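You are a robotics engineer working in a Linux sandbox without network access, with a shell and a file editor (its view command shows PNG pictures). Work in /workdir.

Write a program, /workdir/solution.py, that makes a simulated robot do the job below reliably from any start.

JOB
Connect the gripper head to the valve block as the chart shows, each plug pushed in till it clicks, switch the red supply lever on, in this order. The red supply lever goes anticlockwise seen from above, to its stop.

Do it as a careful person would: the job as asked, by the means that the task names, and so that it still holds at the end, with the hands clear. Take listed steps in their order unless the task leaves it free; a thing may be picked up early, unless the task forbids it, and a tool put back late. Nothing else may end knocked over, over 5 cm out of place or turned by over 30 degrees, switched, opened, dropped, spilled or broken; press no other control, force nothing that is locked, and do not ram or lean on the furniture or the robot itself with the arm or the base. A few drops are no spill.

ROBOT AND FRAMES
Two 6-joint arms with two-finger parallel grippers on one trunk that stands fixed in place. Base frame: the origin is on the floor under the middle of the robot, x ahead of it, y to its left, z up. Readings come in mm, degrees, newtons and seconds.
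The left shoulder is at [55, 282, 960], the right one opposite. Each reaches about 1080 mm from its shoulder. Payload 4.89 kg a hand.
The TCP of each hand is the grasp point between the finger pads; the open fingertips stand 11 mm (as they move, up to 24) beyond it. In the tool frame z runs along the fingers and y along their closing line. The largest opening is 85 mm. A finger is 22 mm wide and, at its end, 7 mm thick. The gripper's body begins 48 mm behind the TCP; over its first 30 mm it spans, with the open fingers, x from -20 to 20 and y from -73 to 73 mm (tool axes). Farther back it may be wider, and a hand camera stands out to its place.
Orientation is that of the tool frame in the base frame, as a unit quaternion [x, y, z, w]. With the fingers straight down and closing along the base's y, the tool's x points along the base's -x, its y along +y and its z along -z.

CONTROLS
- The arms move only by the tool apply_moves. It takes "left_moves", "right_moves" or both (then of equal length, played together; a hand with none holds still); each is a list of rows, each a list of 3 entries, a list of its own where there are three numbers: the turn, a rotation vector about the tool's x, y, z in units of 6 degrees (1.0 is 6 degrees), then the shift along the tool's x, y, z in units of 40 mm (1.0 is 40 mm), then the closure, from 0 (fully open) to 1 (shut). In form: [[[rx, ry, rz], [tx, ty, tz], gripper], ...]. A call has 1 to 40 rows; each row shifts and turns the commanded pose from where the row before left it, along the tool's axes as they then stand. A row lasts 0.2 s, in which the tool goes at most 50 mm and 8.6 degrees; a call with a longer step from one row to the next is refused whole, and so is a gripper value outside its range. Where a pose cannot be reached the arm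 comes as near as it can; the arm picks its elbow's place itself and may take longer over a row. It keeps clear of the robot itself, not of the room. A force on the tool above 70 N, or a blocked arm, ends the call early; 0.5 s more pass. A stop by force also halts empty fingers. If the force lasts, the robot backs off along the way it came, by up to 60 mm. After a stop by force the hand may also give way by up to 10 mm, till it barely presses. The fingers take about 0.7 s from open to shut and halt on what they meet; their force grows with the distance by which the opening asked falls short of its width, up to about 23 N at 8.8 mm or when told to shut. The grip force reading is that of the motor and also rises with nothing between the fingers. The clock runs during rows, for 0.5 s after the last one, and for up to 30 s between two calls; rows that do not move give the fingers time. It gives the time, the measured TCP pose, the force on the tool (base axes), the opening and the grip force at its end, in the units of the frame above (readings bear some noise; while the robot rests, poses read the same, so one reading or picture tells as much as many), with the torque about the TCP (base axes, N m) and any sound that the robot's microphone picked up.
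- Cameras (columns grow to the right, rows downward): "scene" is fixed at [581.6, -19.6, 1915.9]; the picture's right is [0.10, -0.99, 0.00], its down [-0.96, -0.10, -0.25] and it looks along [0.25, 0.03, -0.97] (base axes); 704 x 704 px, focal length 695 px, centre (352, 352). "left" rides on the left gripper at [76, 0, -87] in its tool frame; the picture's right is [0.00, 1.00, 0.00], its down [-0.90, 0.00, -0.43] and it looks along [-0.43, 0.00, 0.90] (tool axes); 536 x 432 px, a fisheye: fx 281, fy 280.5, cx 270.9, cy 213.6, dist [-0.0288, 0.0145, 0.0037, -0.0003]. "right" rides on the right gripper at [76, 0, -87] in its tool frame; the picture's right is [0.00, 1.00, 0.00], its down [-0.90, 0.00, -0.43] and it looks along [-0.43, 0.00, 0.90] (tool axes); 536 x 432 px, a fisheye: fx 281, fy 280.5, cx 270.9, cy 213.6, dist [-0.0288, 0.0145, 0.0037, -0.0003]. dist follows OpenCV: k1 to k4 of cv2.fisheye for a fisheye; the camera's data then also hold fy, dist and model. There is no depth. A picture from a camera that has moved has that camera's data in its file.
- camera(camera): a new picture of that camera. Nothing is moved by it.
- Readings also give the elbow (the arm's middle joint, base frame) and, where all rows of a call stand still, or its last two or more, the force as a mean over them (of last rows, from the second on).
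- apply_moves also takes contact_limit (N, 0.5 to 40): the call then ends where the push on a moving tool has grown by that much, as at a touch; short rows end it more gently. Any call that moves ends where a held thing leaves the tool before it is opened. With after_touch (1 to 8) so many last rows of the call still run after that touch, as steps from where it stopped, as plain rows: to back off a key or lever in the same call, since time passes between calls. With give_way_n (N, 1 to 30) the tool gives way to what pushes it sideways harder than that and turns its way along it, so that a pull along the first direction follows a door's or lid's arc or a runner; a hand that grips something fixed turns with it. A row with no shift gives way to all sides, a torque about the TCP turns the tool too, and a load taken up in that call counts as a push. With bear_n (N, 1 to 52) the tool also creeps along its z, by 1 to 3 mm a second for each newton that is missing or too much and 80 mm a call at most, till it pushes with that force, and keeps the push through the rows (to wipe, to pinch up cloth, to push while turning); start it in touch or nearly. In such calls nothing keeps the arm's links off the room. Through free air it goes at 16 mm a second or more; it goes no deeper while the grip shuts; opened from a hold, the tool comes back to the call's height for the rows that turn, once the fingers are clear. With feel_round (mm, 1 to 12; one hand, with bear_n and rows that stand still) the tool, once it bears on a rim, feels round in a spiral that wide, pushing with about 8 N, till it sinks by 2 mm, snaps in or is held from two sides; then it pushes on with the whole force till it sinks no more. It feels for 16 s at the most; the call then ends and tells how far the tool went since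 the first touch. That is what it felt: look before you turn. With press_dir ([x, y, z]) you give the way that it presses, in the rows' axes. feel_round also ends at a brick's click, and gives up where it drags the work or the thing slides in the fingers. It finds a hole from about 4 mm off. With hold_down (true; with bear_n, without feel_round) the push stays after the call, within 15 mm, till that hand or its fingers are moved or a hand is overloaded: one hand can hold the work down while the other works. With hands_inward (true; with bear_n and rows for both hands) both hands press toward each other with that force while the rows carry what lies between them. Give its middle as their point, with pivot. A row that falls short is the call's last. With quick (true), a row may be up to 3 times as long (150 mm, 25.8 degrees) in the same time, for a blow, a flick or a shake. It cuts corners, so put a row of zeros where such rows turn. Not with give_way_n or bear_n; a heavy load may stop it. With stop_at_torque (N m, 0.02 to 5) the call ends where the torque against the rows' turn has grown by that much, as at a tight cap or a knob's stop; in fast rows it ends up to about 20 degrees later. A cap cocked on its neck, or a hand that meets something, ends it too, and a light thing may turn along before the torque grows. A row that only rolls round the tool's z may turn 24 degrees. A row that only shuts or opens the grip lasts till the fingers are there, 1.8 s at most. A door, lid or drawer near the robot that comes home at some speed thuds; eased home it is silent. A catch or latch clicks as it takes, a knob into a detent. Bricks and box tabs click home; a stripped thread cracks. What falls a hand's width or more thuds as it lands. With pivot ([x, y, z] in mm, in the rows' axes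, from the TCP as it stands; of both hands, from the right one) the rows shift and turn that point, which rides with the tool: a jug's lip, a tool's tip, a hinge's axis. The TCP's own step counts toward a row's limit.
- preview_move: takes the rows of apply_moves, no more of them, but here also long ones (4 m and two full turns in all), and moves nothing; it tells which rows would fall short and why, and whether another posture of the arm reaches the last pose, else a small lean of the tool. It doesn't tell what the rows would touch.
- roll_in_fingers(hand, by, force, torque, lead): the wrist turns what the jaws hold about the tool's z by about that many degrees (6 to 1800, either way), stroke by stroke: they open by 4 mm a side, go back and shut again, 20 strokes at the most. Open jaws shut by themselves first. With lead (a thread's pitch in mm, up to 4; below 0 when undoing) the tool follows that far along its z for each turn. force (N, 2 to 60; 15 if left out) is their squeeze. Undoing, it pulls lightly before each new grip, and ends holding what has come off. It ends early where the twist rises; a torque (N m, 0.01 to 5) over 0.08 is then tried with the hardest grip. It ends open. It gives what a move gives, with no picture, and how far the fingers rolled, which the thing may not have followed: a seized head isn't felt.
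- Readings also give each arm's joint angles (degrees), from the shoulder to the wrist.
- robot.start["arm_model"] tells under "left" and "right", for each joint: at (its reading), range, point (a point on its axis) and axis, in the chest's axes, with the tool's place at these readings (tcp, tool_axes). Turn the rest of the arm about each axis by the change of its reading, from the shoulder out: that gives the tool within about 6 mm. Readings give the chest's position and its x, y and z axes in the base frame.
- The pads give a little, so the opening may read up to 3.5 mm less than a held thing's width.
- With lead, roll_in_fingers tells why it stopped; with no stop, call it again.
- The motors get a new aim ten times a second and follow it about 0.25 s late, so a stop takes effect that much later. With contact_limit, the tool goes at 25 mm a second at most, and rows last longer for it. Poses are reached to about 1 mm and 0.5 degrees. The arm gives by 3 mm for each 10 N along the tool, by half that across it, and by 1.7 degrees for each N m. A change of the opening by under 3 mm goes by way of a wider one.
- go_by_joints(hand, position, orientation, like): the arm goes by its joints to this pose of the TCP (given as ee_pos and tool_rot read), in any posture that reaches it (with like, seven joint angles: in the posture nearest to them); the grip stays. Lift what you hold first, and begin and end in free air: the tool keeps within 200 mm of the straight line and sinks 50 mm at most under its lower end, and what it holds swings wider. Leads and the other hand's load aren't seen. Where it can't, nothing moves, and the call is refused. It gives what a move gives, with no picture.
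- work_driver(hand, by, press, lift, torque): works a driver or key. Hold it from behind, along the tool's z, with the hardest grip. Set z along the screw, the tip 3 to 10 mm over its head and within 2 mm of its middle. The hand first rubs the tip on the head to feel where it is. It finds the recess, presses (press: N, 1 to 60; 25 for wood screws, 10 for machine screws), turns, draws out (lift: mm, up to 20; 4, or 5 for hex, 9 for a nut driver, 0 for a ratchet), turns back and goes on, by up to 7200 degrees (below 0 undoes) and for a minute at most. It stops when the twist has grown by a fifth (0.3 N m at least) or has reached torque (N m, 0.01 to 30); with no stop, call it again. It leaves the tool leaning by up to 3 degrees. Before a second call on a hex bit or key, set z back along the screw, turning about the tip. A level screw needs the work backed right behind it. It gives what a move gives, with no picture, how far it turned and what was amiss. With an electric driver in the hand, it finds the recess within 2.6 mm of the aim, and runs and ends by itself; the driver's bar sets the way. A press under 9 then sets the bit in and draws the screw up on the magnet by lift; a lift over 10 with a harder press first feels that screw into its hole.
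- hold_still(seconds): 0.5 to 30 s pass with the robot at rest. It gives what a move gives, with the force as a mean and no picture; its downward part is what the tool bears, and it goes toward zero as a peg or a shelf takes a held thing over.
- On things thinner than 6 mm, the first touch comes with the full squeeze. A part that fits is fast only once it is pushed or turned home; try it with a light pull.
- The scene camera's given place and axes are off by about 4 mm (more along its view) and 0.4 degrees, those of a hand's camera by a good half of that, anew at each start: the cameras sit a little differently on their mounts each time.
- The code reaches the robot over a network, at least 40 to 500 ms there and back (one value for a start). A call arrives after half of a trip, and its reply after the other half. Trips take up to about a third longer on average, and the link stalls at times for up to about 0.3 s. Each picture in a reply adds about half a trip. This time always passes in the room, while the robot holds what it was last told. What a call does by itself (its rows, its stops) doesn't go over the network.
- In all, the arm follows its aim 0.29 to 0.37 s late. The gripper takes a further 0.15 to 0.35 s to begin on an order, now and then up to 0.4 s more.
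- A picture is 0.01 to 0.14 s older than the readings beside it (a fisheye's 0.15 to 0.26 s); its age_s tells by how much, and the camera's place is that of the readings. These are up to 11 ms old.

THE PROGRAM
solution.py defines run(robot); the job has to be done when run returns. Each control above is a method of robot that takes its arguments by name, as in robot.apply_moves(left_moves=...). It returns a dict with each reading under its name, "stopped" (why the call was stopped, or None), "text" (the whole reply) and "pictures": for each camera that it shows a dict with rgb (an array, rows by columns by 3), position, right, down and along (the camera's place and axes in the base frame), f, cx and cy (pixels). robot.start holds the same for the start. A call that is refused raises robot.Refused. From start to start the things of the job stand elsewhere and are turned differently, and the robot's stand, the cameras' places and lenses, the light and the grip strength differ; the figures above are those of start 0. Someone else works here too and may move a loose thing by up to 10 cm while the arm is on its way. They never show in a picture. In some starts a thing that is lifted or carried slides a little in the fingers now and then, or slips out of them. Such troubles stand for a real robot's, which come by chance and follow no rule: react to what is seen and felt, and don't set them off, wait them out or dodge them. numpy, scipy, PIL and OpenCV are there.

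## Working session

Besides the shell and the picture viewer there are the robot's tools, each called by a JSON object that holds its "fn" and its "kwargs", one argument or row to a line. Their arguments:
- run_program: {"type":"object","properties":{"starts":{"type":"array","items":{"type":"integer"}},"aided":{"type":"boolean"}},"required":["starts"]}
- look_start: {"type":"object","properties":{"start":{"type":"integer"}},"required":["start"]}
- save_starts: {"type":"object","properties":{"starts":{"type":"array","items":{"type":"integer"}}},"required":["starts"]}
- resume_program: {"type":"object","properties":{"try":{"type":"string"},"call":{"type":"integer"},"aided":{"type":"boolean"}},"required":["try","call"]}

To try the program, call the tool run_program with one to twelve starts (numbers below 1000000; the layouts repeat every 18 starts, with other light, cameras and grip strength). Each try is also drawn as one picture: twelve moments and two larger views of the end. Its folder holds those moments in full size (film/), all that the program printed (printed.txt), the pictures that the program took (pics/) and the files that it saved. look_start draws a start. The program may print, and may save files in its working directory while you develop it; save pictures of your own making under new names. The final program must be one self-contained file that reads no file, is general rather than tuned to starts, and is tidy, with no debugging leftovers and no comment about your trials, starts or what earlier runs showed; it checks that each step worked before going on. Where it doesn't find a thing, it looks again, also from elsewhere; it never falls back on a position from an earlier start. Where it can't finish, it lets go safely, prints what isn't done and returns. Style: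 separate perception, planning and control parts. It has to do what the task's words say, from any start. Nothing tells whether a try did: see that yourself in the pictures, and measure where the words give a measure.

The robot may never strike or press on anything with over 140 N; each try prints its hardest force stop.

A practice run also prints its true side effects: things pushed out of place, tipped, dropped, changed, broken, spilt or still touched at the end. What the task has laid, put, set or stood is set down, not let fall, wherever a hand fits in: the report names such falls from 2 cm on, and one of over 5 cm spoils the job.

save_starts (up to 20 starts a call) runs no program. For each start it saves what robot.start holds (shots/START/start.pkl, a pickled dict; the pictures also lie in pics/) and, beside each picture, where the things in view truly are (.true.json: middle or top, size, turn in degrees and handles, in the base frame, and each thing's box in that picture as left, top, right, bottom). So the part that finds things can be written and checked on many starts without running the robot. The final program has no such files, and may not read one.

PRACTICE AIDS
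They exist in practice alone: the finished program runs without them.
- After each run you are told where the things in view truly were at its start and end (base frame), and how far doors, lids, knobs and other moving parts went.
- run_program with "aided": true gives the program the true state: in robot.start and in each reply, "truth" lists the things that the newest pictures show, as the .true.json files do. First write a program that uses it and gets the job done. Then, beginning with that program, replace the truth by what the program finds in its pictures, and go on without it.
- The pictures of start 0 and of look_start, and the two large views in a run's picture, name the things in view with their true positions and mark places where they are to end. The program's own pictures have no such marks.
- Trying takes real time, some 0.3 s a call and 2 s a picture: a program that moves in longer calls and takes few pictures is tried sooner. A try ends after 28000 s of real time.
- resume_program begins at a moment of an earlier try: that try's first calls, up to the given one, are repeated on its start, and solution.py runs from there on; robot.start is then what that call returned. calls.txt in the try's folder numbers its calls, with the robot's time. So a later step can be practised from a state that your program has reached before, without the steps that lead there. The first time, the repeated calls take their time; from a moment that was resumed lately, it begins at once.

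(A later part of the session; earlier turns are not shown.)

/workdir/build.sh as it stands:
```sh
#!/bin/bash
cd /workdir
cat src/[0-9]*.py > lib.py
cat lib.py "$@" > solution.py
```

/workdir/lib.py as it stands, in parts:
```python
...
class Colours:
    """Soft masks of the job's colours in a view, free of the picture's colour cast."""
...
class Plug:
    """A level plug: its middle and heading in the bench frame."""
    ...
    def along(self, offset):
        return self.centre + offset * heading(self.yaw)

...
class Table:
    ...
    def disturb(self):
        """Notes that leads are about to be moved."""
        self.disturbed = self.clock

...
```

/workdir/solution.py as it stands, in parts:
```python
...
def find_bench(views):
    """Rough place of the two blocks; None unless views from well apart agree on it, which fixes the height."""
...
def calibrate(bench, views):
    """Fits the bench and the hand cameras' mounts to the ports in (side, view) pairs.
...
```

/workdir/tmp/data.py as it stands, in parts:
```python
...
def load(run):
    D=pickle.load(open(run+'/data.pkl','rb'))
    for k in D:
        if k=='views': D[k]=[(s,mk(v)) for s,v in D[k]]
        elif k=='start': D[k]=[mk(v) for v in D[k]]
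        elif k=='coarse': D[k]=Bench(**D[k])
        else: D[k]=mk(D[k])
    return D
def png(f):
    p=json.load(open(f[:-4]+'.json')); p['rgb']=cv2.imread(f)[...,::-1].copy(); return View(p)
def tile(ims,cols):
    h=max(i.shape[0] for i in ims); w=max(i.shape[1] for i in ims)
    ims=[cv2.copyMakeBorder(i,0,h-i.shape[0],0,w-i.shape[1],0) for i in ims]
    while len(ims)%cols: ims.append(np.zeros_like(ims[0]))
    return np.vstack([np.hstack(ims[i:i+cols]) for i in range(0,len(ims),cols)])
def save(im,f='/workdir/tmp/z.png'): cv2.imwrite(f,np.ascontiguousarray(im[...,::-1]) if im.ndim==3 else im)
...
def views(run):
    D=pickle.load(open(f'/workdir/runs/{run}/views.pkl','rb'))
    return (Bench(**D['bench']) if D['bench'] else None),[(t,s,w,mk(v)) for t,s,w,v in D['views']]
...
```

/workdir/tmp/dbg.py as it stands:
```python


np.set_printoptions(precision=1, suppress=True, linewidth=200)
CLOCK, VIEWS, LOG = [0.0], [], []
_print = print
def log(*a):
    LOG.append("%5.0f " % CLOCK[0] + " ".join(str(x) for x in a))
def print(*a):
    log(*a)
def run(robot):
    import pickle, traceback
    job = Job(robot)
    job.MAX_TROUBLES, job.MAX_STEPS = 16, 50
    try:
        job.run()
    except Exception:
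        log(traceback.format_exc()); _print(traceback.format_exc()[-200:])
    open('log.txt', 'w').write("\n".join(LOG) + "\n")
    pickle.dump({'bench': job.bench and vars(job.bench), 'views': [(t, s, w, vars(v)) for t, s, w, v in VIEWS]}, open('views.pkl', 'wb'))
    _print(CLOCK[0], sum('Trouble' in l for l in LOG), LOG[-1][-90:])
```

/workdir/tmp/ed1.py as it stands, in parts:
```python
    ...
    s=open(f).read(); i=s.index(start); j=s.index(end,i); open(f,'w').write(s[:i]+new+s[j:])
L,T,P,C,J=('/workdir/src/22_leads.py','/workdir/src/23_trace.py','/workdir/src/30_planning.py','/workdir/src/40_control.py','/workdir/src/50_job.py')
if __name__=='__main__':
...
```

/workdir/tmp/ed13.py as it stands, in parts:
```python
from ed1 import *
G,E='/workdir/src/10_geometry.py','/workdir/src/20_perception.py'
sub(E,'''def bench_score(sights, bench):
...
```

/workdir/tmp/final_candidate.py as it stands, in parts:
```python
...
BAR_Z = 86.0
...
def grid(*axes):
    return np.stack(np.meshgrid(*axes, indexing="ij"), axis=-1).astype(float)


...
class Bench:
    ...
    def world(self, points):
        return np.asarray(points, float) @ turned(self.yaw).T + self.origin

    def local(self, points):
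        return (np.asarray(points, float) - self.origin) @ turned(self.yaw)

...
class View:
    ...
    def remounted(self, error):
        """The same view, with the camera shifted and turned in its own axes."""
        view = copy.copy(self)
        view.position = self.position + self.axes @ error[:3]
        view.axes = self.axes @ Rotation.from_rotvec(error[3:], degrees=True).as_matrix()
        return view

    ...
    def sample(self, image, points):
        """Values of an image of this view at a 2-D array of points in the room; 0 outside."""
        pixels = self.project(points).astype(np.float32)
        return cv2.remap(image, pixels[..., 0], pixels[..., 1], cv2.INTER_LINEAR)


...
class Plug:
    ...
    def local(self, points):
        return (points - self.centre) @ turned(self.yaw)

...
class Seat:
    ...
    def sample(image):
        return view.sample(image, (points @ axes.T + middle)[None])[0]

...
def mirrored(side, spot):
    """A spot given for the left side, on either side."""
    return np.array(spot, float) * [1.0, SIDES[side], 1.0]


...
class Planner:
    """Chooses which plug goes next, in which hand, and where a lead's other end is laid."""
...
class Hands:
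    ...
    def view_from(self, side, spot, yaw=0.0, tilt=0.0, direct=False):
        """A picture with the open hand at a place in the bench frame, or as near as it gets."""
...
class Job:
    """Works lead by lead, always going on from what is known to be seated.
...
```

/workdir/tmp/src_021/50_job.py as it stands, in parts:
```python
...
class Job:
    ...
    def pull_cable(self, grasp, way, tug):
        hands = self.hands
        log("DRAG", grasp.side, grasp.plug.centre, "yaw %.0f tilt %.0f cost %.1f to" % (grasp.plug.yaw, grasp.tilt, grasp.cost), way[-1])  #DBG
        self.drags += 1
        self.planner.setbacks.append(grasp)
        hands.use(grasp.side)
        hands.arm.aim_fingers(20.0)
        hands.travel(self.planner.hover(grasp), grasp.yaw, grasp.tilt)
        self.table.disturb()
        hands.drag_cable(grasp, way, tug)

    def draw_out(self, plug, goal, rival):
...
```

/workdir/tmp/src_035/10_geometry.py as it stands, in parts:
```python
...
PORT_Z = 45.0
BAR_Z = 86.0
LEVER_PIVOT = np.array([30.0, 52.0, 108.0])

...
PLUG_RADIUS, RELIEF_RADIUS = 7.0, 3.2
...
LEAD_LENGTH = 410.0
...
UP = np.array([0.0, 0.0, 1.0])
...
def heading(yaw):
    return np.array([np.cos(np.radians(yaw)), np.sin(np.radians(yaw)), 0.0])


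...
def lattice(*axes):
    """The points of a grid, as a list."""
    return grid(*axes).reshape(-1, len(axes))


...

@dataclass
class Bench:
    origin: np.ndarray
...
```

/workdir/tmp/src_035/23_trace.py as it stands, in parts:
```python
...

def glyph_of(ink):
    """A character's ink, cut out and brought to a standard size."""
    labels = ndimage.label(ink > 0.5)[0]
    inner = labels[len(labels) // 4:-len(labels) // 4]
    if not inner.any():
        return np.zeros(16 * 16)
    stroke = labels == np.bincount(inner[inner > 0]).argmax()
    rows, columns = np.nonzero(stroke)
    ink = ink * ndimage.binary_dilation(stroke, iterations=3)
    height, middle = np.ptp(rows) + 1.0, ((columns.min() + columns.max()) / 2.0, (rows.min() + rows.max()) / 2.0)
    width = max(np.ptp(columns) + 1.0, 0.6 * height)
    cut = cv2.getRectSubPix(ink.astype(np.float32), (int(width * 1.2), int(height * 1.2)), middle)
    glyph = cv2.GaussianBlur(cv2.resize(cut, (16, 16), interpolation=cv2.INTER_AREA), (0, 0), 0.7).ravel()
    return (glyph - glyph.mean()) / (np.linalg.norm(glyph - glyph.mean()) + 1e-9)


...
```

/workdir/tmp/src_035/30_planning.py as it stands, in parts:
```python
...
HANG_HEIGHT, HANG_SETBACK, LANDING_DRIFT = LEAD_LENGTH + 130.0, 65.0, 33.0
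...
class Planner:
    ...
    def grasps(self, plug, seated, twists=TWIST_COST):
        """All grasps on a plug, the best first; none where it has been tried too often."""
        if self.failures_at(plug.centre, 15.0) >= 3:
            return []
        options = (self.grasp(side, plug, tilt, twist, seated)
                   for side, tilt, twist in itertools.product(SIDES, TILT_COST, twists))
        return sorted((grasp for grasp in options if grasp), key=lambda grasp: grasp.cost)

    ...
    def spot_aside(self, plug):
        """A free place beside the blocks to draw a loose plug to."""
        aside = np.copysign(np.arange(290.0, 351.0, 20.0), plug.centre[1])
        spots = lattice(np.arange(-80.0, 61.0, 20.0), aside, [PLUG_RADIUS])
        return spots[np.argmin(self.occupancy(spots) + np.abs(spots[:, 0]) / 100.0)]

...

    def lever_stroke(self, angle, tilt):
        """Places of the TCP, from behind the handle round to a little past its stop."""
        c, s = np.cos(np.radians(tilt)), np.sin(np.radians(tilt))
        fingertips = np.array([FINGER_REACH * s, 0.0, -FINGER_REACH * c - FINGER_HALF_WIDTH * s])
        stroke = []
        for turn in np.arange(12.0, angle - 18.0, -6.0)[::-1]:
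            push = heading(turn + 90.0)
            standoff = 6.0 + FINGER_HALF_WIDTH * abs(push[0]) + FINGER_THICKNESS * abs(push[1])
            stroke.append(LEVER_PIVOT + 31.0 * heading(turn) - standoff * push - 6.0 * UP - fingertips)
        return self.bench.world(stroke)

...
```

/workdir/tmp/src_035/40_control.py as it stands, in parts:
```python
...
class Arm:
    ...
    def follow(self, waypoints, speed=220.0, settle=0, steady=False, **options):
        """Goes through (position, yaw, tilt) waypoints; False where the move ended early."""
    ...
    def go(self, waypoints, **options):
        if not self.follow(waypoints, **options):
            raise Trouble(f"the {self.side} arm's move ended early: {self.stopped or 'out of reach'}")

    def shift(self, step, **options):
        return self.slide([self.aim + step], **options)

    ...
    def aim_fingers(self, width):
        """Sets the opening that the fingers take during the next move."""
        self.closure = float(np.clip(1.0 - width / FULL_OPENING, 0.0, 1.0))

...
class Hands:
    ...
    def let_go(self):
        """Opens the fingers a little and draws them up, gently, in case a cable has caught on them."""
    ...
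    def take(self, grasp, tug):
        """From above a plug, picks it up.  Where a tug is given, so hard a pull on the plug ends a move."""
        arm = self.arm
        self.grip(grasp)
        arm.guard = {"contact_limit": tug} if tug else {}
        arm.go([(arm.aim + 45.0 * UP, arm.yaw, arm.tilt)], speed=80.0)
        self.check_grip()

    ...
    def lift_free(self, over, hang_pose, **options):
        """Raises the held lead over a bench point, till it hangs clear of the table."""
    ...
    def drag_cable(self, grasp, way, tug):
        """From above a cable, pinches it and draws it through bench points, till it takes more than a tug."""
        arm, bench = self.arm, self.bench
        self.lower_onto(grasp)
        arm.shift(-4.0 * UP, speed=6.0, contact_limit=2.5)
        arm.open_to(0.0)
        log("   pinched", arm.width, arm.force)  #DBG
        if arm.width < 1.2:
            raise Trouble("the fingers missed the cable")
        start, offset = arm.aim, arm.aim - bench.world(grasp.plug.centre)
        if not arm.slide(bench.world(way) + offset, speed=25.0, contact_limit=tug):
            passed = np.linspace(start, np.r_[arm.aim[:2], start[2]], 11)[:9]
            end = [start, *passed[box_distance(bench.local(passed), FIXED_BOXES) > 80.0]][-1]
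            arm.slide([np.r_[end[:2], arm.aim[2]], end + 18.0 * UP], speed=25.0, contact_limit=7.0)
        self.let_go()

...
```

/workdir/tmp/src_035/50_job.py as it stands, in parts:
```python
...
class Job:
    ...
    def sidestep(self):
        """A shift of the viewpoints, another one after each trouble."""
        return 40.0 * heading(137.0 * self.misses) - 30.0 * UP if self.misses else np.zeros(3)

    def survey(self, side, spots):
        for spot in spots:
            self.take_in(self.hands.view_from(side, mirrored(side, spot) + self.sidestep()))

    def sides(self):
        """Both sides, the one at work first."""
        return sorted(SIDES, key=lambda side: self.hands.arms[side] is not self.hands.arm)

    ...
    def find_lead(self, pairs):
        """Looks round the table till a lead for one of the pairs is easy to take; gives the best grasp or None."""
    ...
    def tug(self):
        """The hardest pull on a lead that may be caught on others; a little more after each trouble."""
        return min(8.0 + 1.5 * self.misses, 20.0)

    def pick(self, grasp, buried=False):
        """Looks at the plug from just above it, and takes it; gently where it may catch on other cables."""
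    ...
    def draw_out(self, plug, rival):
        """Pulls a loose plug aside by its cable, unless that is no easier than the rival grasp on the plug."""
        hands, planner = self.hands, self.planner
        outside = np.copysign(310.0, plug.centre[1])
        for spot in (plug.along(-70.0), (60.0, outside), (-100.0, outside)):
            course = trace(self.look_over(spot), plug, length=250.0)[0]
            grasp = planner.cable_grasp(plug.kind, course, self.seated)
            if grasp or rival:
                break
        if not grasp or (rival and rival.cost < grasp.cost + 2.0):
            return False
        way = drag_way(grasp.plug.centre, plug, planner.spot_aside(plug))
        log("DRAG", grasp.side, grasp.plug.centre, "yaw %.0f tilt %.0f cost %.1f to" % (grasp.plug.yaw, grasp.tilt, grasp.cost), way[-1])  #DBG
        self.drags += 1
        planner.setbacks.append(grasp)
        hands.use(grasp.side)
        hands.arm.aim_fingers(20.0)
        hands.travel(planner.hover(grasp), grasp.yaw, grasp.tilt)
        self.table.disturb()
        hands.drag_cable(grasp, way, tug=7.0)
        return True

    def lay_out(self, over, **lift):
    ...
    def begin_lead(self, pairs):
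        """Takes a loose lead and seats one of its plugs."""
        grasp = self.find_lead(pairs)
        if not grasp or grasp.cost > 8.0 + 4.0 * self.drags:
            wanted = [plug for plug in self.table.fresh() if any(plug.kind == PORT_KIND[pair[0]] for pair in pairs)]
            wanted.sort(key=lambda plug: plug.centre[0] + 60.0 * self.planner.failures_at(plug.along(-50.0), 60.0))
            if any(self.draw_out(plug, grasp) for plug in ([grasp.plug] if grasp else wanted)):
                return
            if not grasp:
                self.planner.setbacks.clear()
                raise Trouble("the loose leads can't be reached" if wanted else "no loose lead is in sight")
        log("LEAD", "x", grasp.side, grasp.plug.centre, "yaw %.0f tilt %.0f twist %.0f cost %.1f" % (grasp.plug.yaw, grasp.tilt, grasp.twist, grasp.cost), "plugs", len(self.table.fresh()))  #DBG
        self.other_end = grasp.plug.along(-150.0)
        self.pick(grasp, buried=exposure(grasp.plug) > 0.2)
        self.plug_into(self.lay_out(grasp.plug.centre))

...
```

```bash
cd /workdir && grep -n '#DBG' src/*.py | cut -c1-220
```

```text
src/20_perception.py:84:    log("   scores", bench_scores(fine, posed(best)) * 10, best)  #DBG
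src/21_ports.py:58:    print("calibration", len(errors), [len(h) for h in holes], np.percentile(errors, [50, 90]).round(2), x.round(2))  #DBG
src/22_leads.py:35:    log("   ports", *["%s %.1f %.1f %.0f %.2f;" % (n, *(p.centre - [-SEATED_DEPTH, PORT_Y[n], 0])[:2], p.yaw, p.misfit) for n, p in plugs.items()])  #DBG
src/23_trace.py:69:    log(likeness[rows, columns].round(2), min(likeness[a, columns[a]] + likeness[b, columns[b]] - likeness[a, columns[b]] - likeness[b, columns[a]] for a, b in itertools.combinations(rows, 2)))  #DBG
src/40_control.py:36:        self.force = np.array(reply[f"{self.side}_contact_force"], float)  #DBG
src/40_control.py:39:        if self.fell_short: log("   SHORT", [l for l in reply["text"].splitlines() if "out of reach" in l][0][55:])  #DBG
src/40_control.py:41:        CLOCK[0] = reply["time_s"]  #DBG
src/40_control.py:42:        if self.stopped: log("   STOP", str(self.stopped)[:110])  #DBG
src/40_control.py:82:                if not self.stopped: log("   ended early:", self.position, position)  #DBG
src/40_control.py:124:        view.tool = (self.position, self.axes)  #DBG
src/40_control.py:125:        VIEWS.append((CLOCK[0], self.side, self.width, view))  #DBG
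src/40_control.py:209:            log("   snagged at", self.bench.local(arm.position), arm.force)  #DBG
src/40_control.py:218:        log("   above", arm.position - arm.aim, Rotation.from_matrix(arm.axes.T @ arm.aim_axes).as_rotvec(degrees=True))  #DBG
src/40_control.py:220:        log("   lowered", self.bench.local(arm.position) - self.bench.local(grasp.position), arm.force, arm.stopped)  #DBG
src/40_control.py:232:        log("   shut", arm.width, arm.force)  #DBG
src/40_control.py:260:        self.arm.heard = ""  #DBG
src/40_control.py:262:        log("   pressed", name, "gap %.1f depth %.1f" % (gap, self.depth()), self.arm.force @ turned(self.bench.yaw), self.arm.heard)  #DBG
src/40_control.py:269:        log("   pulled", free, self.depth(), self.arm.force @ turned(self.bench.yaw), self.arm.heard)  #DBG
src/40_control.py:292:            log("   gauge", seats[-1] and (seats[-1].shift[:2], round(seats[-1].pitch, 1), round(seats[-1].doubt, 3)), arm.width)  #DBG
src/40_control.py:375:            log("   probe", left, up, "tip", bench.local(arm.position + arm.axes @ held.tip) - [0, PORT_Y[name], PORT_Z], arm.force @ turned(bench.yaw), "tilt %.0f" % tilt)  #DBG
src/40_control.py:381:                log("   seen", seat and seat.shift, self.depth())  #DBG
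src/40_control.py:398:            log("   further from %.1f" % self.depth(), arm.force @ turned(bench.yaw))  #DBG
src/40_control.py:400:        log("   pushed depth %.1f" % self.depth(), arm.force @ turned(bench.yaw), arm.heard)  #DBG
src/40_control.py:431:        log("   pinched", arm.width, arm.force)  #DBG
src/40_control.py:448:            log("   lever", self.bench.local(arm.position), arm.force @ turned(yaw), arm.heard)  #DBG
src/40_control.py:450:        log("   lever", self.bench.local(arm.position), arm.force @ turned(yaw), arm.heard)  #DBG
src/50_job.py:126:                log("   candidate", plug.centre, "%.0f" % plug.yaw, plug.since > since, links, "%.2f" % score)  #DBG
src/50_job.py:193:        log("   hover", plug and (plug.centre - aimed.centre, round(plug.yaw - aimed.yaw), round(plug.misfit, 2)), exact and (round(exact.cost, 1), exact.twist))  #DBG
src/50_job.py:198:        log("   crowding %.2f" % self.table.crowding(plug))  #DBG
src/50_job.py:216:        log("DRAG", grasp.side, grasp.plug.centre, "yaw %.0f tilt %.0f cost %.1f to" % (grasp.plug.yaw, grasp.tilt, grasp.cost), way[-1])  #DBG
src/50_job.py:244:            log("   laid", landing.spot, plug and (plug.centre - landing.spot, round(plug.yaw)), onward and round(onward.cost, 1), "for", landing.port)  #DBG
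src/50_job.py:266:        log("LEAD", "x", grasp.side, grasp.plug.centre, "yaw %.0f tilt %.0f twist %.0f cost %.1f" % (grasp.plug.yaw, grasp.tilt, grasp.twist, grasp.cost), "plugs", len(self.table.fresh()))  #DBG
src/50_job.py:274:        log("RETAKE", port)  #DBG
src/50_job.py:293:        log("END ", second, grasp.side, grasp.plug.centre, "yaw %.0f tilt %.0f twist %.0f cost %.1f" % (grasp.plug.yaw, grasp.tilt, grasp.twist, grasp.cost))  #DBG
src/50_job.py:373:        log("lever at", angle)  #DBG
src/50_job.py:379:        log("lever at", angle)  #DBG
src/50_job.py:416:                if not isinstance(trouble, Trouble): log("Traceback", __import__("traceback").format_exc())  #DBG
```

```bash
cd /workdir && cat tmp/stage.py; echo -----; cat tmp/sabotage.py | head -60; echo; cat runs/023*/solution.py | tail -50
```

```text
def truth_x(hands, name):
    r = hands.arm.robot.camera(camera=hands.arm.side)
    port = hands.bench.port(name)
    c = [np.array(t['centre'], float) for t in (r['truth']['things'] if isinstance(r['truth'], dict) else r['truth']) if 'centre' in t and ('coupling' in t['name'] or 'plug' in t['name'])]
    c = [hands.bench.local(p) for p in c if np.linalg.norm(p - port) < 25]
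    return '%.1f' % (c[0][0] + 12) if c else '?'
def leave(self, name):
    arm = self.arm
    out = [truth_x(self, name), arm.force @ turned(self.bench.yaw)]
    self.held, arm.guard = None, {}
    arm.follow([(arm.position - 1.0 * heading(self.bench.yaw), arm.yaw, arm.tilt)], speed=30.0)
    out += ['back', truth_x(self, name), arm.force @ turned(self.bench.yaw)]
    arm.open_to(24.0)
    out += ['open', truth_x(self, name), arm.width]
    p0 = self.bench.local(arm.position)
    arm.shift(205 * UP, speed=25.0, contact_limit=5.0)
    out += ['up', self.bench.local(arm.position) - p0]
    self.view_from(arm.side, (-40, PORT_Y[name], 190), 0, 10)
    out += [truth_x(self, name), arm.heard]
    log('STAGE', name, *out)
    return True
Hands.leave_in = leave
_step = Job.step
def st(self):
    if len(self.seated) >= 8: self.lever_on = True
    else: _step(self)
Job.step = st
-----

_lo = Job.lay_out
SAB = {'n': 0, 'force': False}
def lo(self, over, **lift):
    if lift: return _lo(self, over, **lift)
    SAB['n'] += 1
    if SAB['n'] % 2 == 0:
        SAB['force'] = True
        return _lo(self, over)
    grasp = self.hands.held.source
    landing = self.planner.landing(grasp, self.untouched(), self.seated, 0.0, [])
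    first = landing.port
    pose = self.planner.hang_pose(grasp, np.array([-330.0, PORT_Y[first] * 1.5, 7]), first, 0.0)
    if not pose: return _lo(self, over)
    self.hands.lift_free(over, pose)
    self.other_end, self.loose_end = landing.spot, (landing.spot, self.table.clock)
    self.hands.lay(pose, first)
    log("   * SABOTAGE over the edge")
    return first
Job.lay_out = lo
_fl = Job.finish_lead
def fl(self, first, second):
    if SAB['force']:
        SAB['force'] = False
        log("   * SABOTAGE forced")
        return self.begin_anew(first, self.find_loose_end(first))
    return _fl(self, first, second)
Job.finish_lead = fl

            if self.lever_on or troubles >= self.MAX_TROUBLES:
                break
            try:
                self.step()
            except (Trouble, self.robot.Refused) as trouble:
                print("Trouble:", trouble)
                troubles += 1
                self.misses += 1
                self.recover()
        self.hands.rest()
        if self.lever_on:
            print("Done: all leads are connected and the supply is on.")
        else:
            print("Not done: ports", " ".join(sorted(set(PORT_Y) - self.seated)) or "(none)", "are empty and the supply is off.")


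def run(robot):
    Job(robot).run()


np.set_printoptions(precision=1, suppress=True, linewidth=200)
CLOCK, VIEWS = [0.0], []
def log(*a): pass
def run(robot):
    st = dict(robot.start)
    class K:
        def nearest(self, p, *a): return p
    globals()['Kinematics'] = lambda *a: K()
    arm = Arm(robot, 'left')
    arm.closure = 1.0
    print(arm.position, arm.width, arm.yaw, arm.tilt)
    n = [0]
    def shot():
        v = robot.camera(camera='left')['pictures']['left']['rgb'][::-1, ::-1]
        cv2.imwrite('h%d.png' % n[0], v[:, :, ::-1]); n[0] += 1
    shot()
    arm.open_to(24.0)
    z0 = arm.aim[2]
    for k in range(5):
        ok = arm.follow([(np.r_[arm.aim[:2], 1000.0], arm.yaw, arm.tilt)], speed=25.0, contact_limit=5.0)
        print('up', ok, arm.position, arm.force); shot()
        if ok: break
        arm.shift(-30 * UP, speed=25, contact_limit=5.0)
        if k == 0: arm.open_to(0.0)
        if k == 1: arm.open_to(60.0)
        if k == 2: arm.shift(-40 * heading(arm.yaw), speed=25, contact_limit=5.0)
        if k == 3: arm.follow([(arm.aim, arm.yaw + 60, arm.tilt)], contact_limit=5.0)
        print('  then', arm.position, arm.force); shot()
    arm.aim_fingers(85.0)
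    ok = arm.shift(np.array([0, 60, 40.0]), speed=25.0, contact_limit=5.0); print(ok, arm.force); shot()
```

```bash
cd /workdir && cp solution.py tmp/final_036.py && ./build.sh tmp/dbg.py && cat > tmp/cal.py <<'E'
from data import *
import sys
lib.VIEWS=[]; lib.CLOCK=[0]
R=sys.argv[1]
fs=sorted(glob.glob(R+'/pics/*.png'))[3:]
V=[(f.split('_')[-1][:-4],png(f)) for f in fs[:14]]
b=find_bench([v for s,v in V[:2]])
print(b)
close=V[4:8]+V[10:14]
fit=calibrate(b,close)
print(fit)
st=pickle.load(open(sorted(glob.glob('/workdir/shots/*/start.pkl'))[0],'rb'))
print([k for k in st])
open('/workdir/tmp/state.py','w').write("ARM_MODEL=%r\nBENCH=(%r,%r)\nMOUNT=%r\n"%(json.loads(json.dumps(st['arm_model'],default=lambda a:np.asarray(a).tolist())),fit[0].origin.tolist(),float(fit[0].yaw),{k:v.tolist() for k,v in fit[1].items()}))
E
cd tmp && python3 cal.py ../runs/036_start884742; cut -c1-300 state.py
```

```text
   scores [15.34 15.56] [812.22 -32.73 730.8    1.1 ]
Bench(origin=array([812.22, -32.73, 730.8 ]), yaw=np.float64(1.0959871416427072))
calibration 50 [7, 4, 9, 3, 8, 5, 9, 5] [0.13 0.26] [812.65 -30.56 729.13  -0.06   0.03  -1.48   1.79   0.03  -0.     0.13  -0.03  -0.26   0.57   0.19  -0.12   0.19]
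(Bench(origin=array([812.65, -30.56, 729.13]), yaw=np.float64(-0.06109843522047495)), {'left': array([ 0.03, -1.48,  1.79,  0.03, -0.  ,  0.13]), 'right': array([-0.03, -0.26,  0.57,  0.19, -0.12,  0.19])})
['stopped', 'text', 'time_s', 'left_ee_pos', 'left_tool_rot', 'left_contact_force', 'left_wrist_torque', 'left_grip_width', 'left_gripper_force', 'left_joint angles', 'left_elbow', 'right_ee_pos', 'right_tool_rot', 'right_contact_force', 'right_wrist_torque', 'right_grip_width', 'right_gripper_force', 'right_joint angles', 'right_elbow', 'chest position', 'chest axes', 'pictures', 'arm_model']
ARM_MODEL={'left': {'at': [2.27, -7.35, 0.0, 98.18, 90.83, 90.0, 2.27], 'range': [[-170.0, 170.0], [-95.0, 112.0], [0.0, 0.0], [2.0, 164.0], [-66.0, 273.0], [-170.0, 170.0], [-175.0, 175.0]], 'point': [[60.0, 420.0, 0.0], [54.5, 282.1, 0.0], [54.5, 282.1, 0.0], [5.4, 415.2, 421.5], [397.1, 399.6, 41
BENCH=([812.6504480980359, -30.559739926510776, 729.1302714404587],-0.06109843522047495)
MOUNT={'left': [0.03470171995251521, -1.4796742455853744, 1.7897795842182131, 0.030115683880764178, -0.0020261410813966194, 0.13316735728159704], 'right': [-0.0270068962267489, -0.2570227592808618, 0.5689739514326946, 0.1872388382565881, -0.11760270810517126, 0.18716302928982226]}
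```

```bash
cd /workdir && cat > tmp/res_head.py <<'E'

def resumed(robot, seated):
    robot.start["arm_model"] = ARM_MODEL
    job = Job(robot)
    job.bench = job.hands.bench = Bench(np.array(BENCH[0]), BENCH[1])
    for s, a in job.hands.arms.items():
        a.mount = np.array(MOUNT[s])
        if a.position[0] > 400: job.hands.arm = a
    job.planner = Planner(job.bench, job.table, {s: a.kinematics for s, a in job.hands.arms.items()})
    job.pairs = list(zip("123456", "BDACFE"))
    job.seated = set(seated)
    job.MAX_TROUBLES, job.MAX_STEPS = 8, 30
    return job
def dump(job):
    import pickle
    open('log.txt', 'w').write("\n".join(LOG) + "\n")
    pickle.dump({'bench': job.bench and vars(job.bench), 'views': [(t, s, w, vars(v)) for t, s, w, v in VIEWS]}, open('views.pkl', 'wb'))
    _print(CLOCK[0], sum('Trouble' in l for l in LOG), LOG[-1][-90:] if LOG else '')
E
cat > tmp/res1.py <<'E'
def run(robot):
    job = resumed(robot, "13456ABCEF")
    for side in ("right", "left"):
        for spot in ((80, 160, 220), (80, 60, 220), (80, 110, 260), (40, 110, 240)):
            job.hands.view_from(side, mirrored(side, spot))
    dump(job)
E
./build.sh tmp/dbg.py tmp/state.py tmp/res_head.py tmp/res1.py
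```

```text
(no output)
```

{"fn": "resume_program", "kwargs": {
  "try": "036_start884742",
  "call": 345
}}

```text
start 884742: the program ran to its end; ended at 846 s after 17 calls; force stops 2, the hardest at 87 N; side effects: none; picture: runs/037_start884742/film.png
truly, at the start (base frame, mm): blue air line middle [652.0, 404.0, 731.0]; air coupling middle [804.0, 381.0, 737.0], turned -104.0 degrees; air coupling middle [728.0, 368.0, 737.0], turned -104.0 degrees; blue air line middle [750.0, 299.0, 733.0]; air coupling middle [899.0, 338.0, 737.0], turned -80.0 degrees; air coupling middle [836.0, 295.0, 737.0], turned -80.0 degrees; blue air line middle [836.0, 212.0, 733.0]; air coupling middle [971.0, 269.0, 737.0], turned -58.0 degrees; air coupling middle [928.0, 206.0, 737.0], turned -58.0 degrees; blue air line middle [808.0, -290.0, 734.0]; air coupling middle [892.0, -265.0, 737.0], turned -87.0 degrees; air coupling middle [959.0, -292.0, 737.0], turned -81.0 degrees; grey sensor lead middle [874.0, -337.0, 734.0]; sensor plug middle [964.0, -357.0, 737.0], turned -113.0 degrees; sensor plug middle [1003.0, -407.0, 737.0], turned -106.0 degrees; grey sensor lead middle [791.0, -471.0, 733.0]
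truly, at the end (base frame, mm): blue air line middle [635.0, 9.0, 736.0]; air coupling middle [652.0, 183.0, 737.0], turned -19.0 degrees; air coupling middle [767.0, -24.0, 739.0], turned -75.0 degrees; blue air line middle [718.0, 48.0, 746.0]; air coupling middle [802.0, -89.0, 775.0], turned -90.0 degrees; air coupling middle [789.0, 168.0, 739.0], turned 54.0 degrees; blue air line middle [837.0, 213.0, 733.0]; air coupling middle [972.0, 270.0, 737.0], turned -59.0 degrees; air coupling middle [928.0, 206.0, 737.0], turned -59.0 degrees; blue air line middle [884.0, -366.0, 737.0]; air coupling middle [900.0, -273.0, 737.0], turned 177.0 degrees; air coupling middle [929.0, -242.0, 738.0], turned 139.0 degrees; grey sensor lead middle [709.0, -102.0, 752.0]; sensor plug middle [801.0, -225.0, 775.0], turned -90.0 degrees; sensor plug middle [801.0, 29.0, 774.0], turned 89.0 degrees; grey sensor lead middle [655.0, -230.0, 737.0]
845.5 0
```

```bash
cd /workdir/tmp && cat > v1.py <<'E'
from data import *
b,V=views('037_start884742')
ims=[]
for t,s,w,v in V:
    P=b.world(grid(np.arange(130,-50,-0.6),np.arange(240,-240,-0.6),[BAR_Z+2])[:,:,0])
    ims.append(v.sample(v.rgb,P)); print(s,b.local(v.position))
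save(tile(ims,2))
E
python3 v1.py
```

```text
right [   0.93 -161.07  304.95]
right [ -7.57 -63.68 307.35]
right [  -3.62 -114.27  348.75]
right [ -40.32 -110.71  329.35]
left [  2.01 159.7  307.32]
left [-27.    75.67 307.12]
left [-17.35 120.58 346.22]
left [-33.74 109.06 326.82]
```

View /workdir/tmp/z.png

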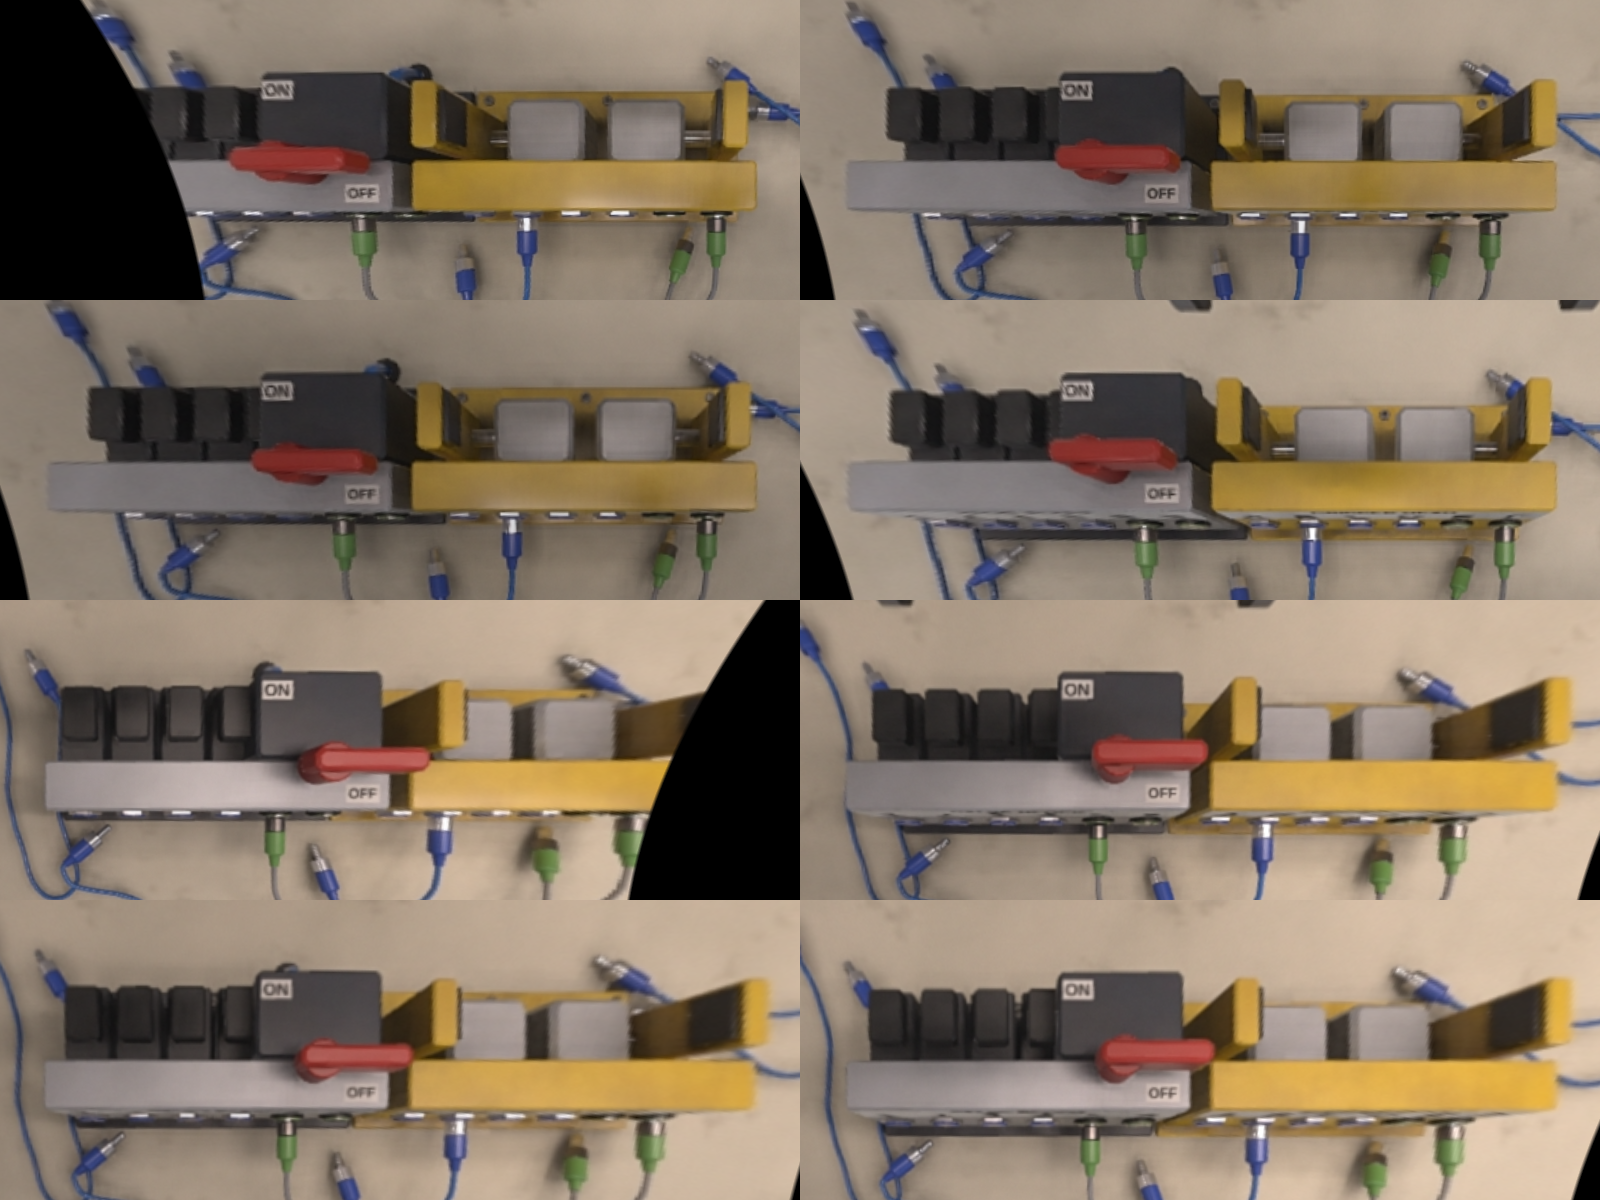

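```bash
cd /workdir && cat > tmp/ed14.py <<'E'
def rep(f, a, b):
    s = open(f).read(); assert s.count(a) == 1, (f, a, s.count(a)); open(f, 'w').write(s.replace(a, b))
rep('src/10_geometry.py', 'BAR_Z = 86.0\n', 'BAR_X, BAR_Z = 17.0, 86.0\nBARE_BAR = {"left": (80.0, 206.0), "right": (-206.0, -12.0)}\n')
rep('src/23_trace.py', 'def glyph_of(ink):', '''def cable_on_bar(view, bench, side):
    """(bench point, heading) of a cable that lies across the bare top of one block, or None."""
    layers = Colours(view).layers * np.float32([1.0, 1.5, 1.5])
    crossings = []
    for yaw in np.arange(-60.0, 61.0, 10.0):
        spots = lattice([BAR_X], np.arange(*BARE_BAR[side]), [BAR_Z + 2.0])
        lines = spots[:, None] + np.outer(np.arange(-11.0, 12.0), heading(yaw))
        cable, *flanks = (view.sample(layers, bench.world(lines + step * heading(yaw + 90.0))) for step in (0, -5, 5))
        contrast = np.percentile(np.linalg.norm(cable - np.array(flanks), axis=-1).min(axis=0), 20, axis=1)
        crossings.append((contrast.max(), spots[contrast.argmax()], yaw))
    contrast, spot, yaw = max(crossings, key=lambda crossing: crossing[0])
    log("   bar", side, "%.2f" % contrast, spot, yaw)  #DBG
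    return (spot, yaw) if contrast > 0.08 else None


def glyph_of(ink):''')
rep('src/30_planning.py', '''@dataclass
class Landing:''', '''def lifting_way(pinch, goal):
    """The way of a pinched place of a cable, for the whole lead to be lifted off the blocks and laid out at a goal."""
    high = LEAD_LENGTH + 60.0
    return [np.r_[pinch[:2], high], (80.0, goal[1], high), (-120.0, goal[1], PLUG_RADIUS + 12.0)]


@dataclass
class Landing:''')
rep('src/30_planning.py', '''    def lever_stroke(self''', '''    def bar_grasp(self, spot, yaw, seated):
        """The best grasp on a cable that crosses the top of a block, or None."""
        places = [Plug("cable", spot + (PLUG_RADIUS + 2.0) * UP, share * yaw) for share in (0.8, 0.4)]
        return min((grasp for place in places for grasp in self.grasps(place, seated, (0.0,))),
                   key=lambda grasp: grasp.cost, default=None)

    def lever_stroke(self''')
rep('src/40_control.py', 'arm.shift(-4.0 * UP, speed=6.0, contact_limit=2.5)', 'arm.shift(-9.0 * UP, speed=6.0, contact_limit=2.5)')
rep('src/40_control.py', '''            passed = np.linspace(start, np.r_[arm.aim[:2], start[2]], 11)[:9]
''', '''            passed = np.linspace(start, arm.aim, 11)[:9]
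            passed[:, 2] = bench.table_z + PLUG_RADIUS + offset[2]
''')
rep('src/50_job.py', '''        self.drags += 1
        planner.setbacks.append(grasp)
''', '''        self.haul(grasp, way, 20.0, tug=7.0)
        return True

    def lift_off_blocks(self):
        """Lifts a lead that lies across a block and lays it down beside them; False where there is none to take."""
        for side in self.sides():
            view = self.hands.view_from(side, mirrored(side, (60, 130, 240)) + self.sidestep())
            crossing = cable_on_bar(view, self.bench, side)
            grasp = crossing and self.planner.bar_grasp(*crossing, self.seated)
            if grasp:
                log("DRAG * off the bar", grasp.side, grasp.plug.centre, grasp.plug.yaw, grasp.tilt, grasp.cost)  #DBG
                way = lifting_way(grasp.plug.centre, self.planner.spot_aside(grasp.plug))
                self.haul(grasp, way, grasp.opening, self.tug())
                return True
        return False

    def haul(self, grasp, way, opening, tug):
        hands, planner = self.hands, self.planner
        self.drags += 1
        planner.setbacks.append(grasp)
''')
rep('src/50_job.py', '''        hands.arm.aim_fingers(20.0)
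''', '''        hands.arm.aim_fingers(opening)
''')
rep('src/50_job.py', '''        hands.drag_cable(grasp, way, tug=7.0)
        return True
''', '''        hands.drag_cable(grasp, way, tug)
''')
rep('src/50_job.py', '''        hands, planner = self.hands, self.planner
        outside = np.copysign''', '''        planner, outside = self.planner, np.copysign''')
rep('src/50_job.py', '''            if any(self.draw_out(plug, grasp) for plug in ([grasp.plug] if grasp else wanted)):
''', '''            wanted = [grasp.plug] if grasp else wanted
            if (not grasp and self.lift_off_blocks()) or any(self.draw_out(plug, grasp) for plug in wanted):
''')
E
python3 tmp/ed14.py && cat > tmp/sab2.py <<'E'

SAB = {'n': 0}
_bl = Job.begin_lead
def bl(self, pairs):
    SAB['n'] += 1
    if SAB['n'] not in (2, 5): return _bl(self, pairs)
    hands, bench = self.hands, self.bench
    grasp = self.find_lead(pairs)
    if not grasp: return _bl(self, pairs)
    self.other_end = grasp.plug.along(-150.0)
    self.pick(grasp)
    rng = np.random.default_rng(int(abs(grasp.position[0] * 1000)) % 100000)
    arm = hands.arm
    y = rng.uniform(110, 190) if arm.side == 'left' else -rng.uniform(50, 190)
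    skew = rng.uniform(-50, 50)
    pose = (bench.world([150, y, HANG_HEIGHT]), bench.yaw, 45.0)
    hands.lift_free(grasp.plug.centre, pose)
    # far plug hangs about 65 mm behind the TCP
    arm.go([(bench.world([195, y + skew, 560]), bench.yaw, 50.0)], speed=100, steady=True, settle=10)
    log("   at", bench.local(arm.position))
    arm.follow([(bench.world([170, y + skew, 450]), bench.yaw, 45.0), (bench.world([110, y + skew / 2, 370]), bench.yaw, 30.0), (bench.world([30, y, 260]), bench.yaw, 10.0),
            (bench.world([-60, y - skew / 2, 150]), bench.yaw + rng.uniform(-40, 40), 0.0), (bench.world([-100, y - skew, 70]), bench.yaw, 0.0)], speed=60, steady=True)
    hands.let_go()
    self.table.disturb()
    log("   * SABOTAGE draped at", round(y), grasp.plug.kind)
    log("   * lifted:", self.lift_off_blocks())
    self.survey(hands.arm.side, [self.FLANK])
    if SAB['n'] == 5: self.lever_on = True
Job.begin_lead = bl
E
./build.sh tmp/dbg.py tmp/sab2.py && python3 tmp/lint.py lib.py x; sed -n '/def draw_out/,/def lay_out/p' src/50_job.py
```

```text
unused attr tool 1190
undefined ['log', 'CLOCK', 'VIEWS']
1961 lines; 14 over 120; 199 max
382 122
418 153
762 199
1105 121
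1284 126
1286 122
1328 139
1358 135
1441 178
1712 167
1734 143
1779 157
1802 194
1829 163
    def draw_out(self, plug, rival):
        """Pulls a loose plug aside by its cable, unless that is no easier than the rival grasp on the plug."""
        planner, outside = self.planner, np.copysign(310.0, plug.centre[1])
        for spot in (plug.along(-70.0), (60.0, outside), (-100.0, outside)):
            course = trace(self.look_over(spot), plug, length=250.0)[0]
            grasp = planner.cable_grasp(plug.kind, course, self.seated)
            if grasp or rival:
                break
        if not grasp or (rival and rival.cost < grasp.cost + 2.0):
            return False
        way = drag_way(grasp.plug.centre, plug, planner.spot_aside(plug))
        log("DRAG", grasp.side, grasp.plug.centre, "yaw %.0f tilt %.0f cost %.1f to" % (grasp.plug.yaw, grasp.tilt, grasp.cost), way[-1])  #DBG
        self.haul(grasp, way, 20.0, tug=7.0)
        return True

    def lift_off_blocks(self):
        """Lifts a lead that lies across a block and lays it down beside them; False where there is none to take."""
        for side in self.sides():
            view = self.hands.view_from(side, mirrored(side, (60, 130, 240)) + self.sidestep())
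            crossing = cable_on_bar(view, self.bench, side)
            grasp = crossing and self.planner.bar_grasp(*crossing, self.seated)
            if grasp:
                log("DRAG * off the bar", grasp.side, grasp.plug.centre, grasp.plug.yaw, grasp.tilt, grasp.cost)  #DBG
                way = lifting_way(grasp.plug.centre, self.planner.spot_aside(grasp.plug))
                self.haul(grasp, way, grasp.opening, self.tug())
                return True
        return False

    def haul(self, grasp, way, opening, tug):
        hands, planner = self.hands, self.planner
        self.drags += 1
        planner.setbacks.append(grasp)
        hands.use(grasp.side)
        hands.arm.aim_fingers(opening)
        hands.travel(planner.hover(grasp), grasp.yaw, grasp.tilt)
        self.table.disturb()
        hands.drag_cable(grasp, way, tug)

    def lay_out(self, over, **lift):
```

```bash
cd /workdir/tmp && cat > v2.py <<'E'
from data import *
from state import *
b,V=views('037_start884742')
for t,s,w,v in V: cable_on_bar(v,b,s)
print()
for n in (358,360,362,364,366,368,453,469): cable_on_bar(png(f'../runs/036_start884742/pics/{n}_right.png').remounted(np.array(MOUNT['right'])),b,'right')
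E
python3 v2.py
```

```text
   bar right 0.11 [  17. -112.   88.] -60.0
   bar right 0.10 [  17. -109.   88.] -20.0
   bar right 0.09 [ 17. -72.  88.] 60.0
   bar right 0.14 [  17. -107.   88.] -60.0
   bar left 0.02 [17. 80. 88.] 60.0
   bar left 0.03 [17. 99. 88.] -60.0
   bar left 0.02 [ 17. 201.  88.] -40.0
   bar left 0.03 [ 17. 122.  88.] -30.0

   bar right 1.60 [  17. -170.   88.] -20.0
   bar right 1.44 [  17. -163.   88.] 0.0
   bar right 1.60 [  17. -166.   88.] -10.0
   bar right 1.57 [  17. -161.   88.] 0.0
   bar right 1.07 [  17. -162.   88.] 0.0
   bar right 1.42 [  17. -165.   88.] -10.0
   bar right 1.53 [  17. -159.   88.] 10.0
   bar right 1.66 [  17. -169.   88.] -20.0
```

```bash
cd /workdir && python3 - <<'E'
def rep(f, a, b):
    s = open(f).read(); assert s.count(a) == 1, (f, a, s.count(a)); open(f, 'w').write(s.replace(a, b))
s=open('src/23_trace.py').read()
a=s.index('    layers = Colours(view).layers * np.float32'); b=s.index('    contrast, spot, yaw = max(')
s=s[:a]+'''    rgb, spots = view.rgb.astype(np.float32), lattice([BAR_X], np.arange(*BARE_BAR[side]), [BAR_Z + 2.0])
    crossings = []
    for yaw in np.arange(-60.0, 61.0, 10.0):
        lines = spots[:, None] + np.outer(np.arange(-11.0, 12.0), heading(yaw))
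        cable, *flanks = (view.sample(rgb, bench.world(lines + step * heading(yaw + 90.0))) for step in (0, -5, 5))
        contrasts = [np.linalg.norm(cable - bar, axis=-1) / (np.linalg.norm(bar, axis=-1) + 20.0) for bar in flanks]
        contrast = np.percentile(np.min(contrasts, axis=0), 20, axis=1)
        crossings.append((contrast.max(), spots[contrast.argmax()], yaw))
'''+s[b:]
open('src/23_trace.py','w').write(s)
E
./build.sh tmp/dbg.py tmp/sab2.py; cd tmp; python3 v2.py
```

```text
   bar right 0.03 [  17. -185.   88.] -20.0
   bar right 0.03 [ 17. -88.  88.] -20.0
   bar right 0.03 [  17. -155.   88.] 50.0
   bar right 0.06 [  17. -104.   88.] -60.0
   bar left 0.02 [17. 80. 88.] 30.0
   bar left 0.02 [17. 99. 88.] -60.0
   bar left 0.02 [ 17. 199.  88.] -30.0
   bar left 0.03 [ 17. 124.  88.] -30.0

   bar right 0.50 [  17. -170.   88.] -20.0
   bar right 0.48 [  17. -163.   88.] 0.0
   bar right 0.52 [  17. -166.   88.] -10.0
   bar right 0.52 [  17. -161.   88.] 0.0
   bar right 0.43 [  17. -162.   88.] 10.0
   bar right 0.50 [  17. -165.   88.] -10.0
   bar right 0.51 [  17. -159.   88.] 10.0
   bar right 0.53 [  17. -169.   88.] -20.0
```

```bash
cd /workdir && sed -i 's/return (spot, yaw) if contrast > 0.08 else None/return (spot, yaw) if contrast > 0.1 else None/' src/23_trace.py && ./build.sh tmp/dbg.py tmp/sab2.py
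```

```text
(no output)
```

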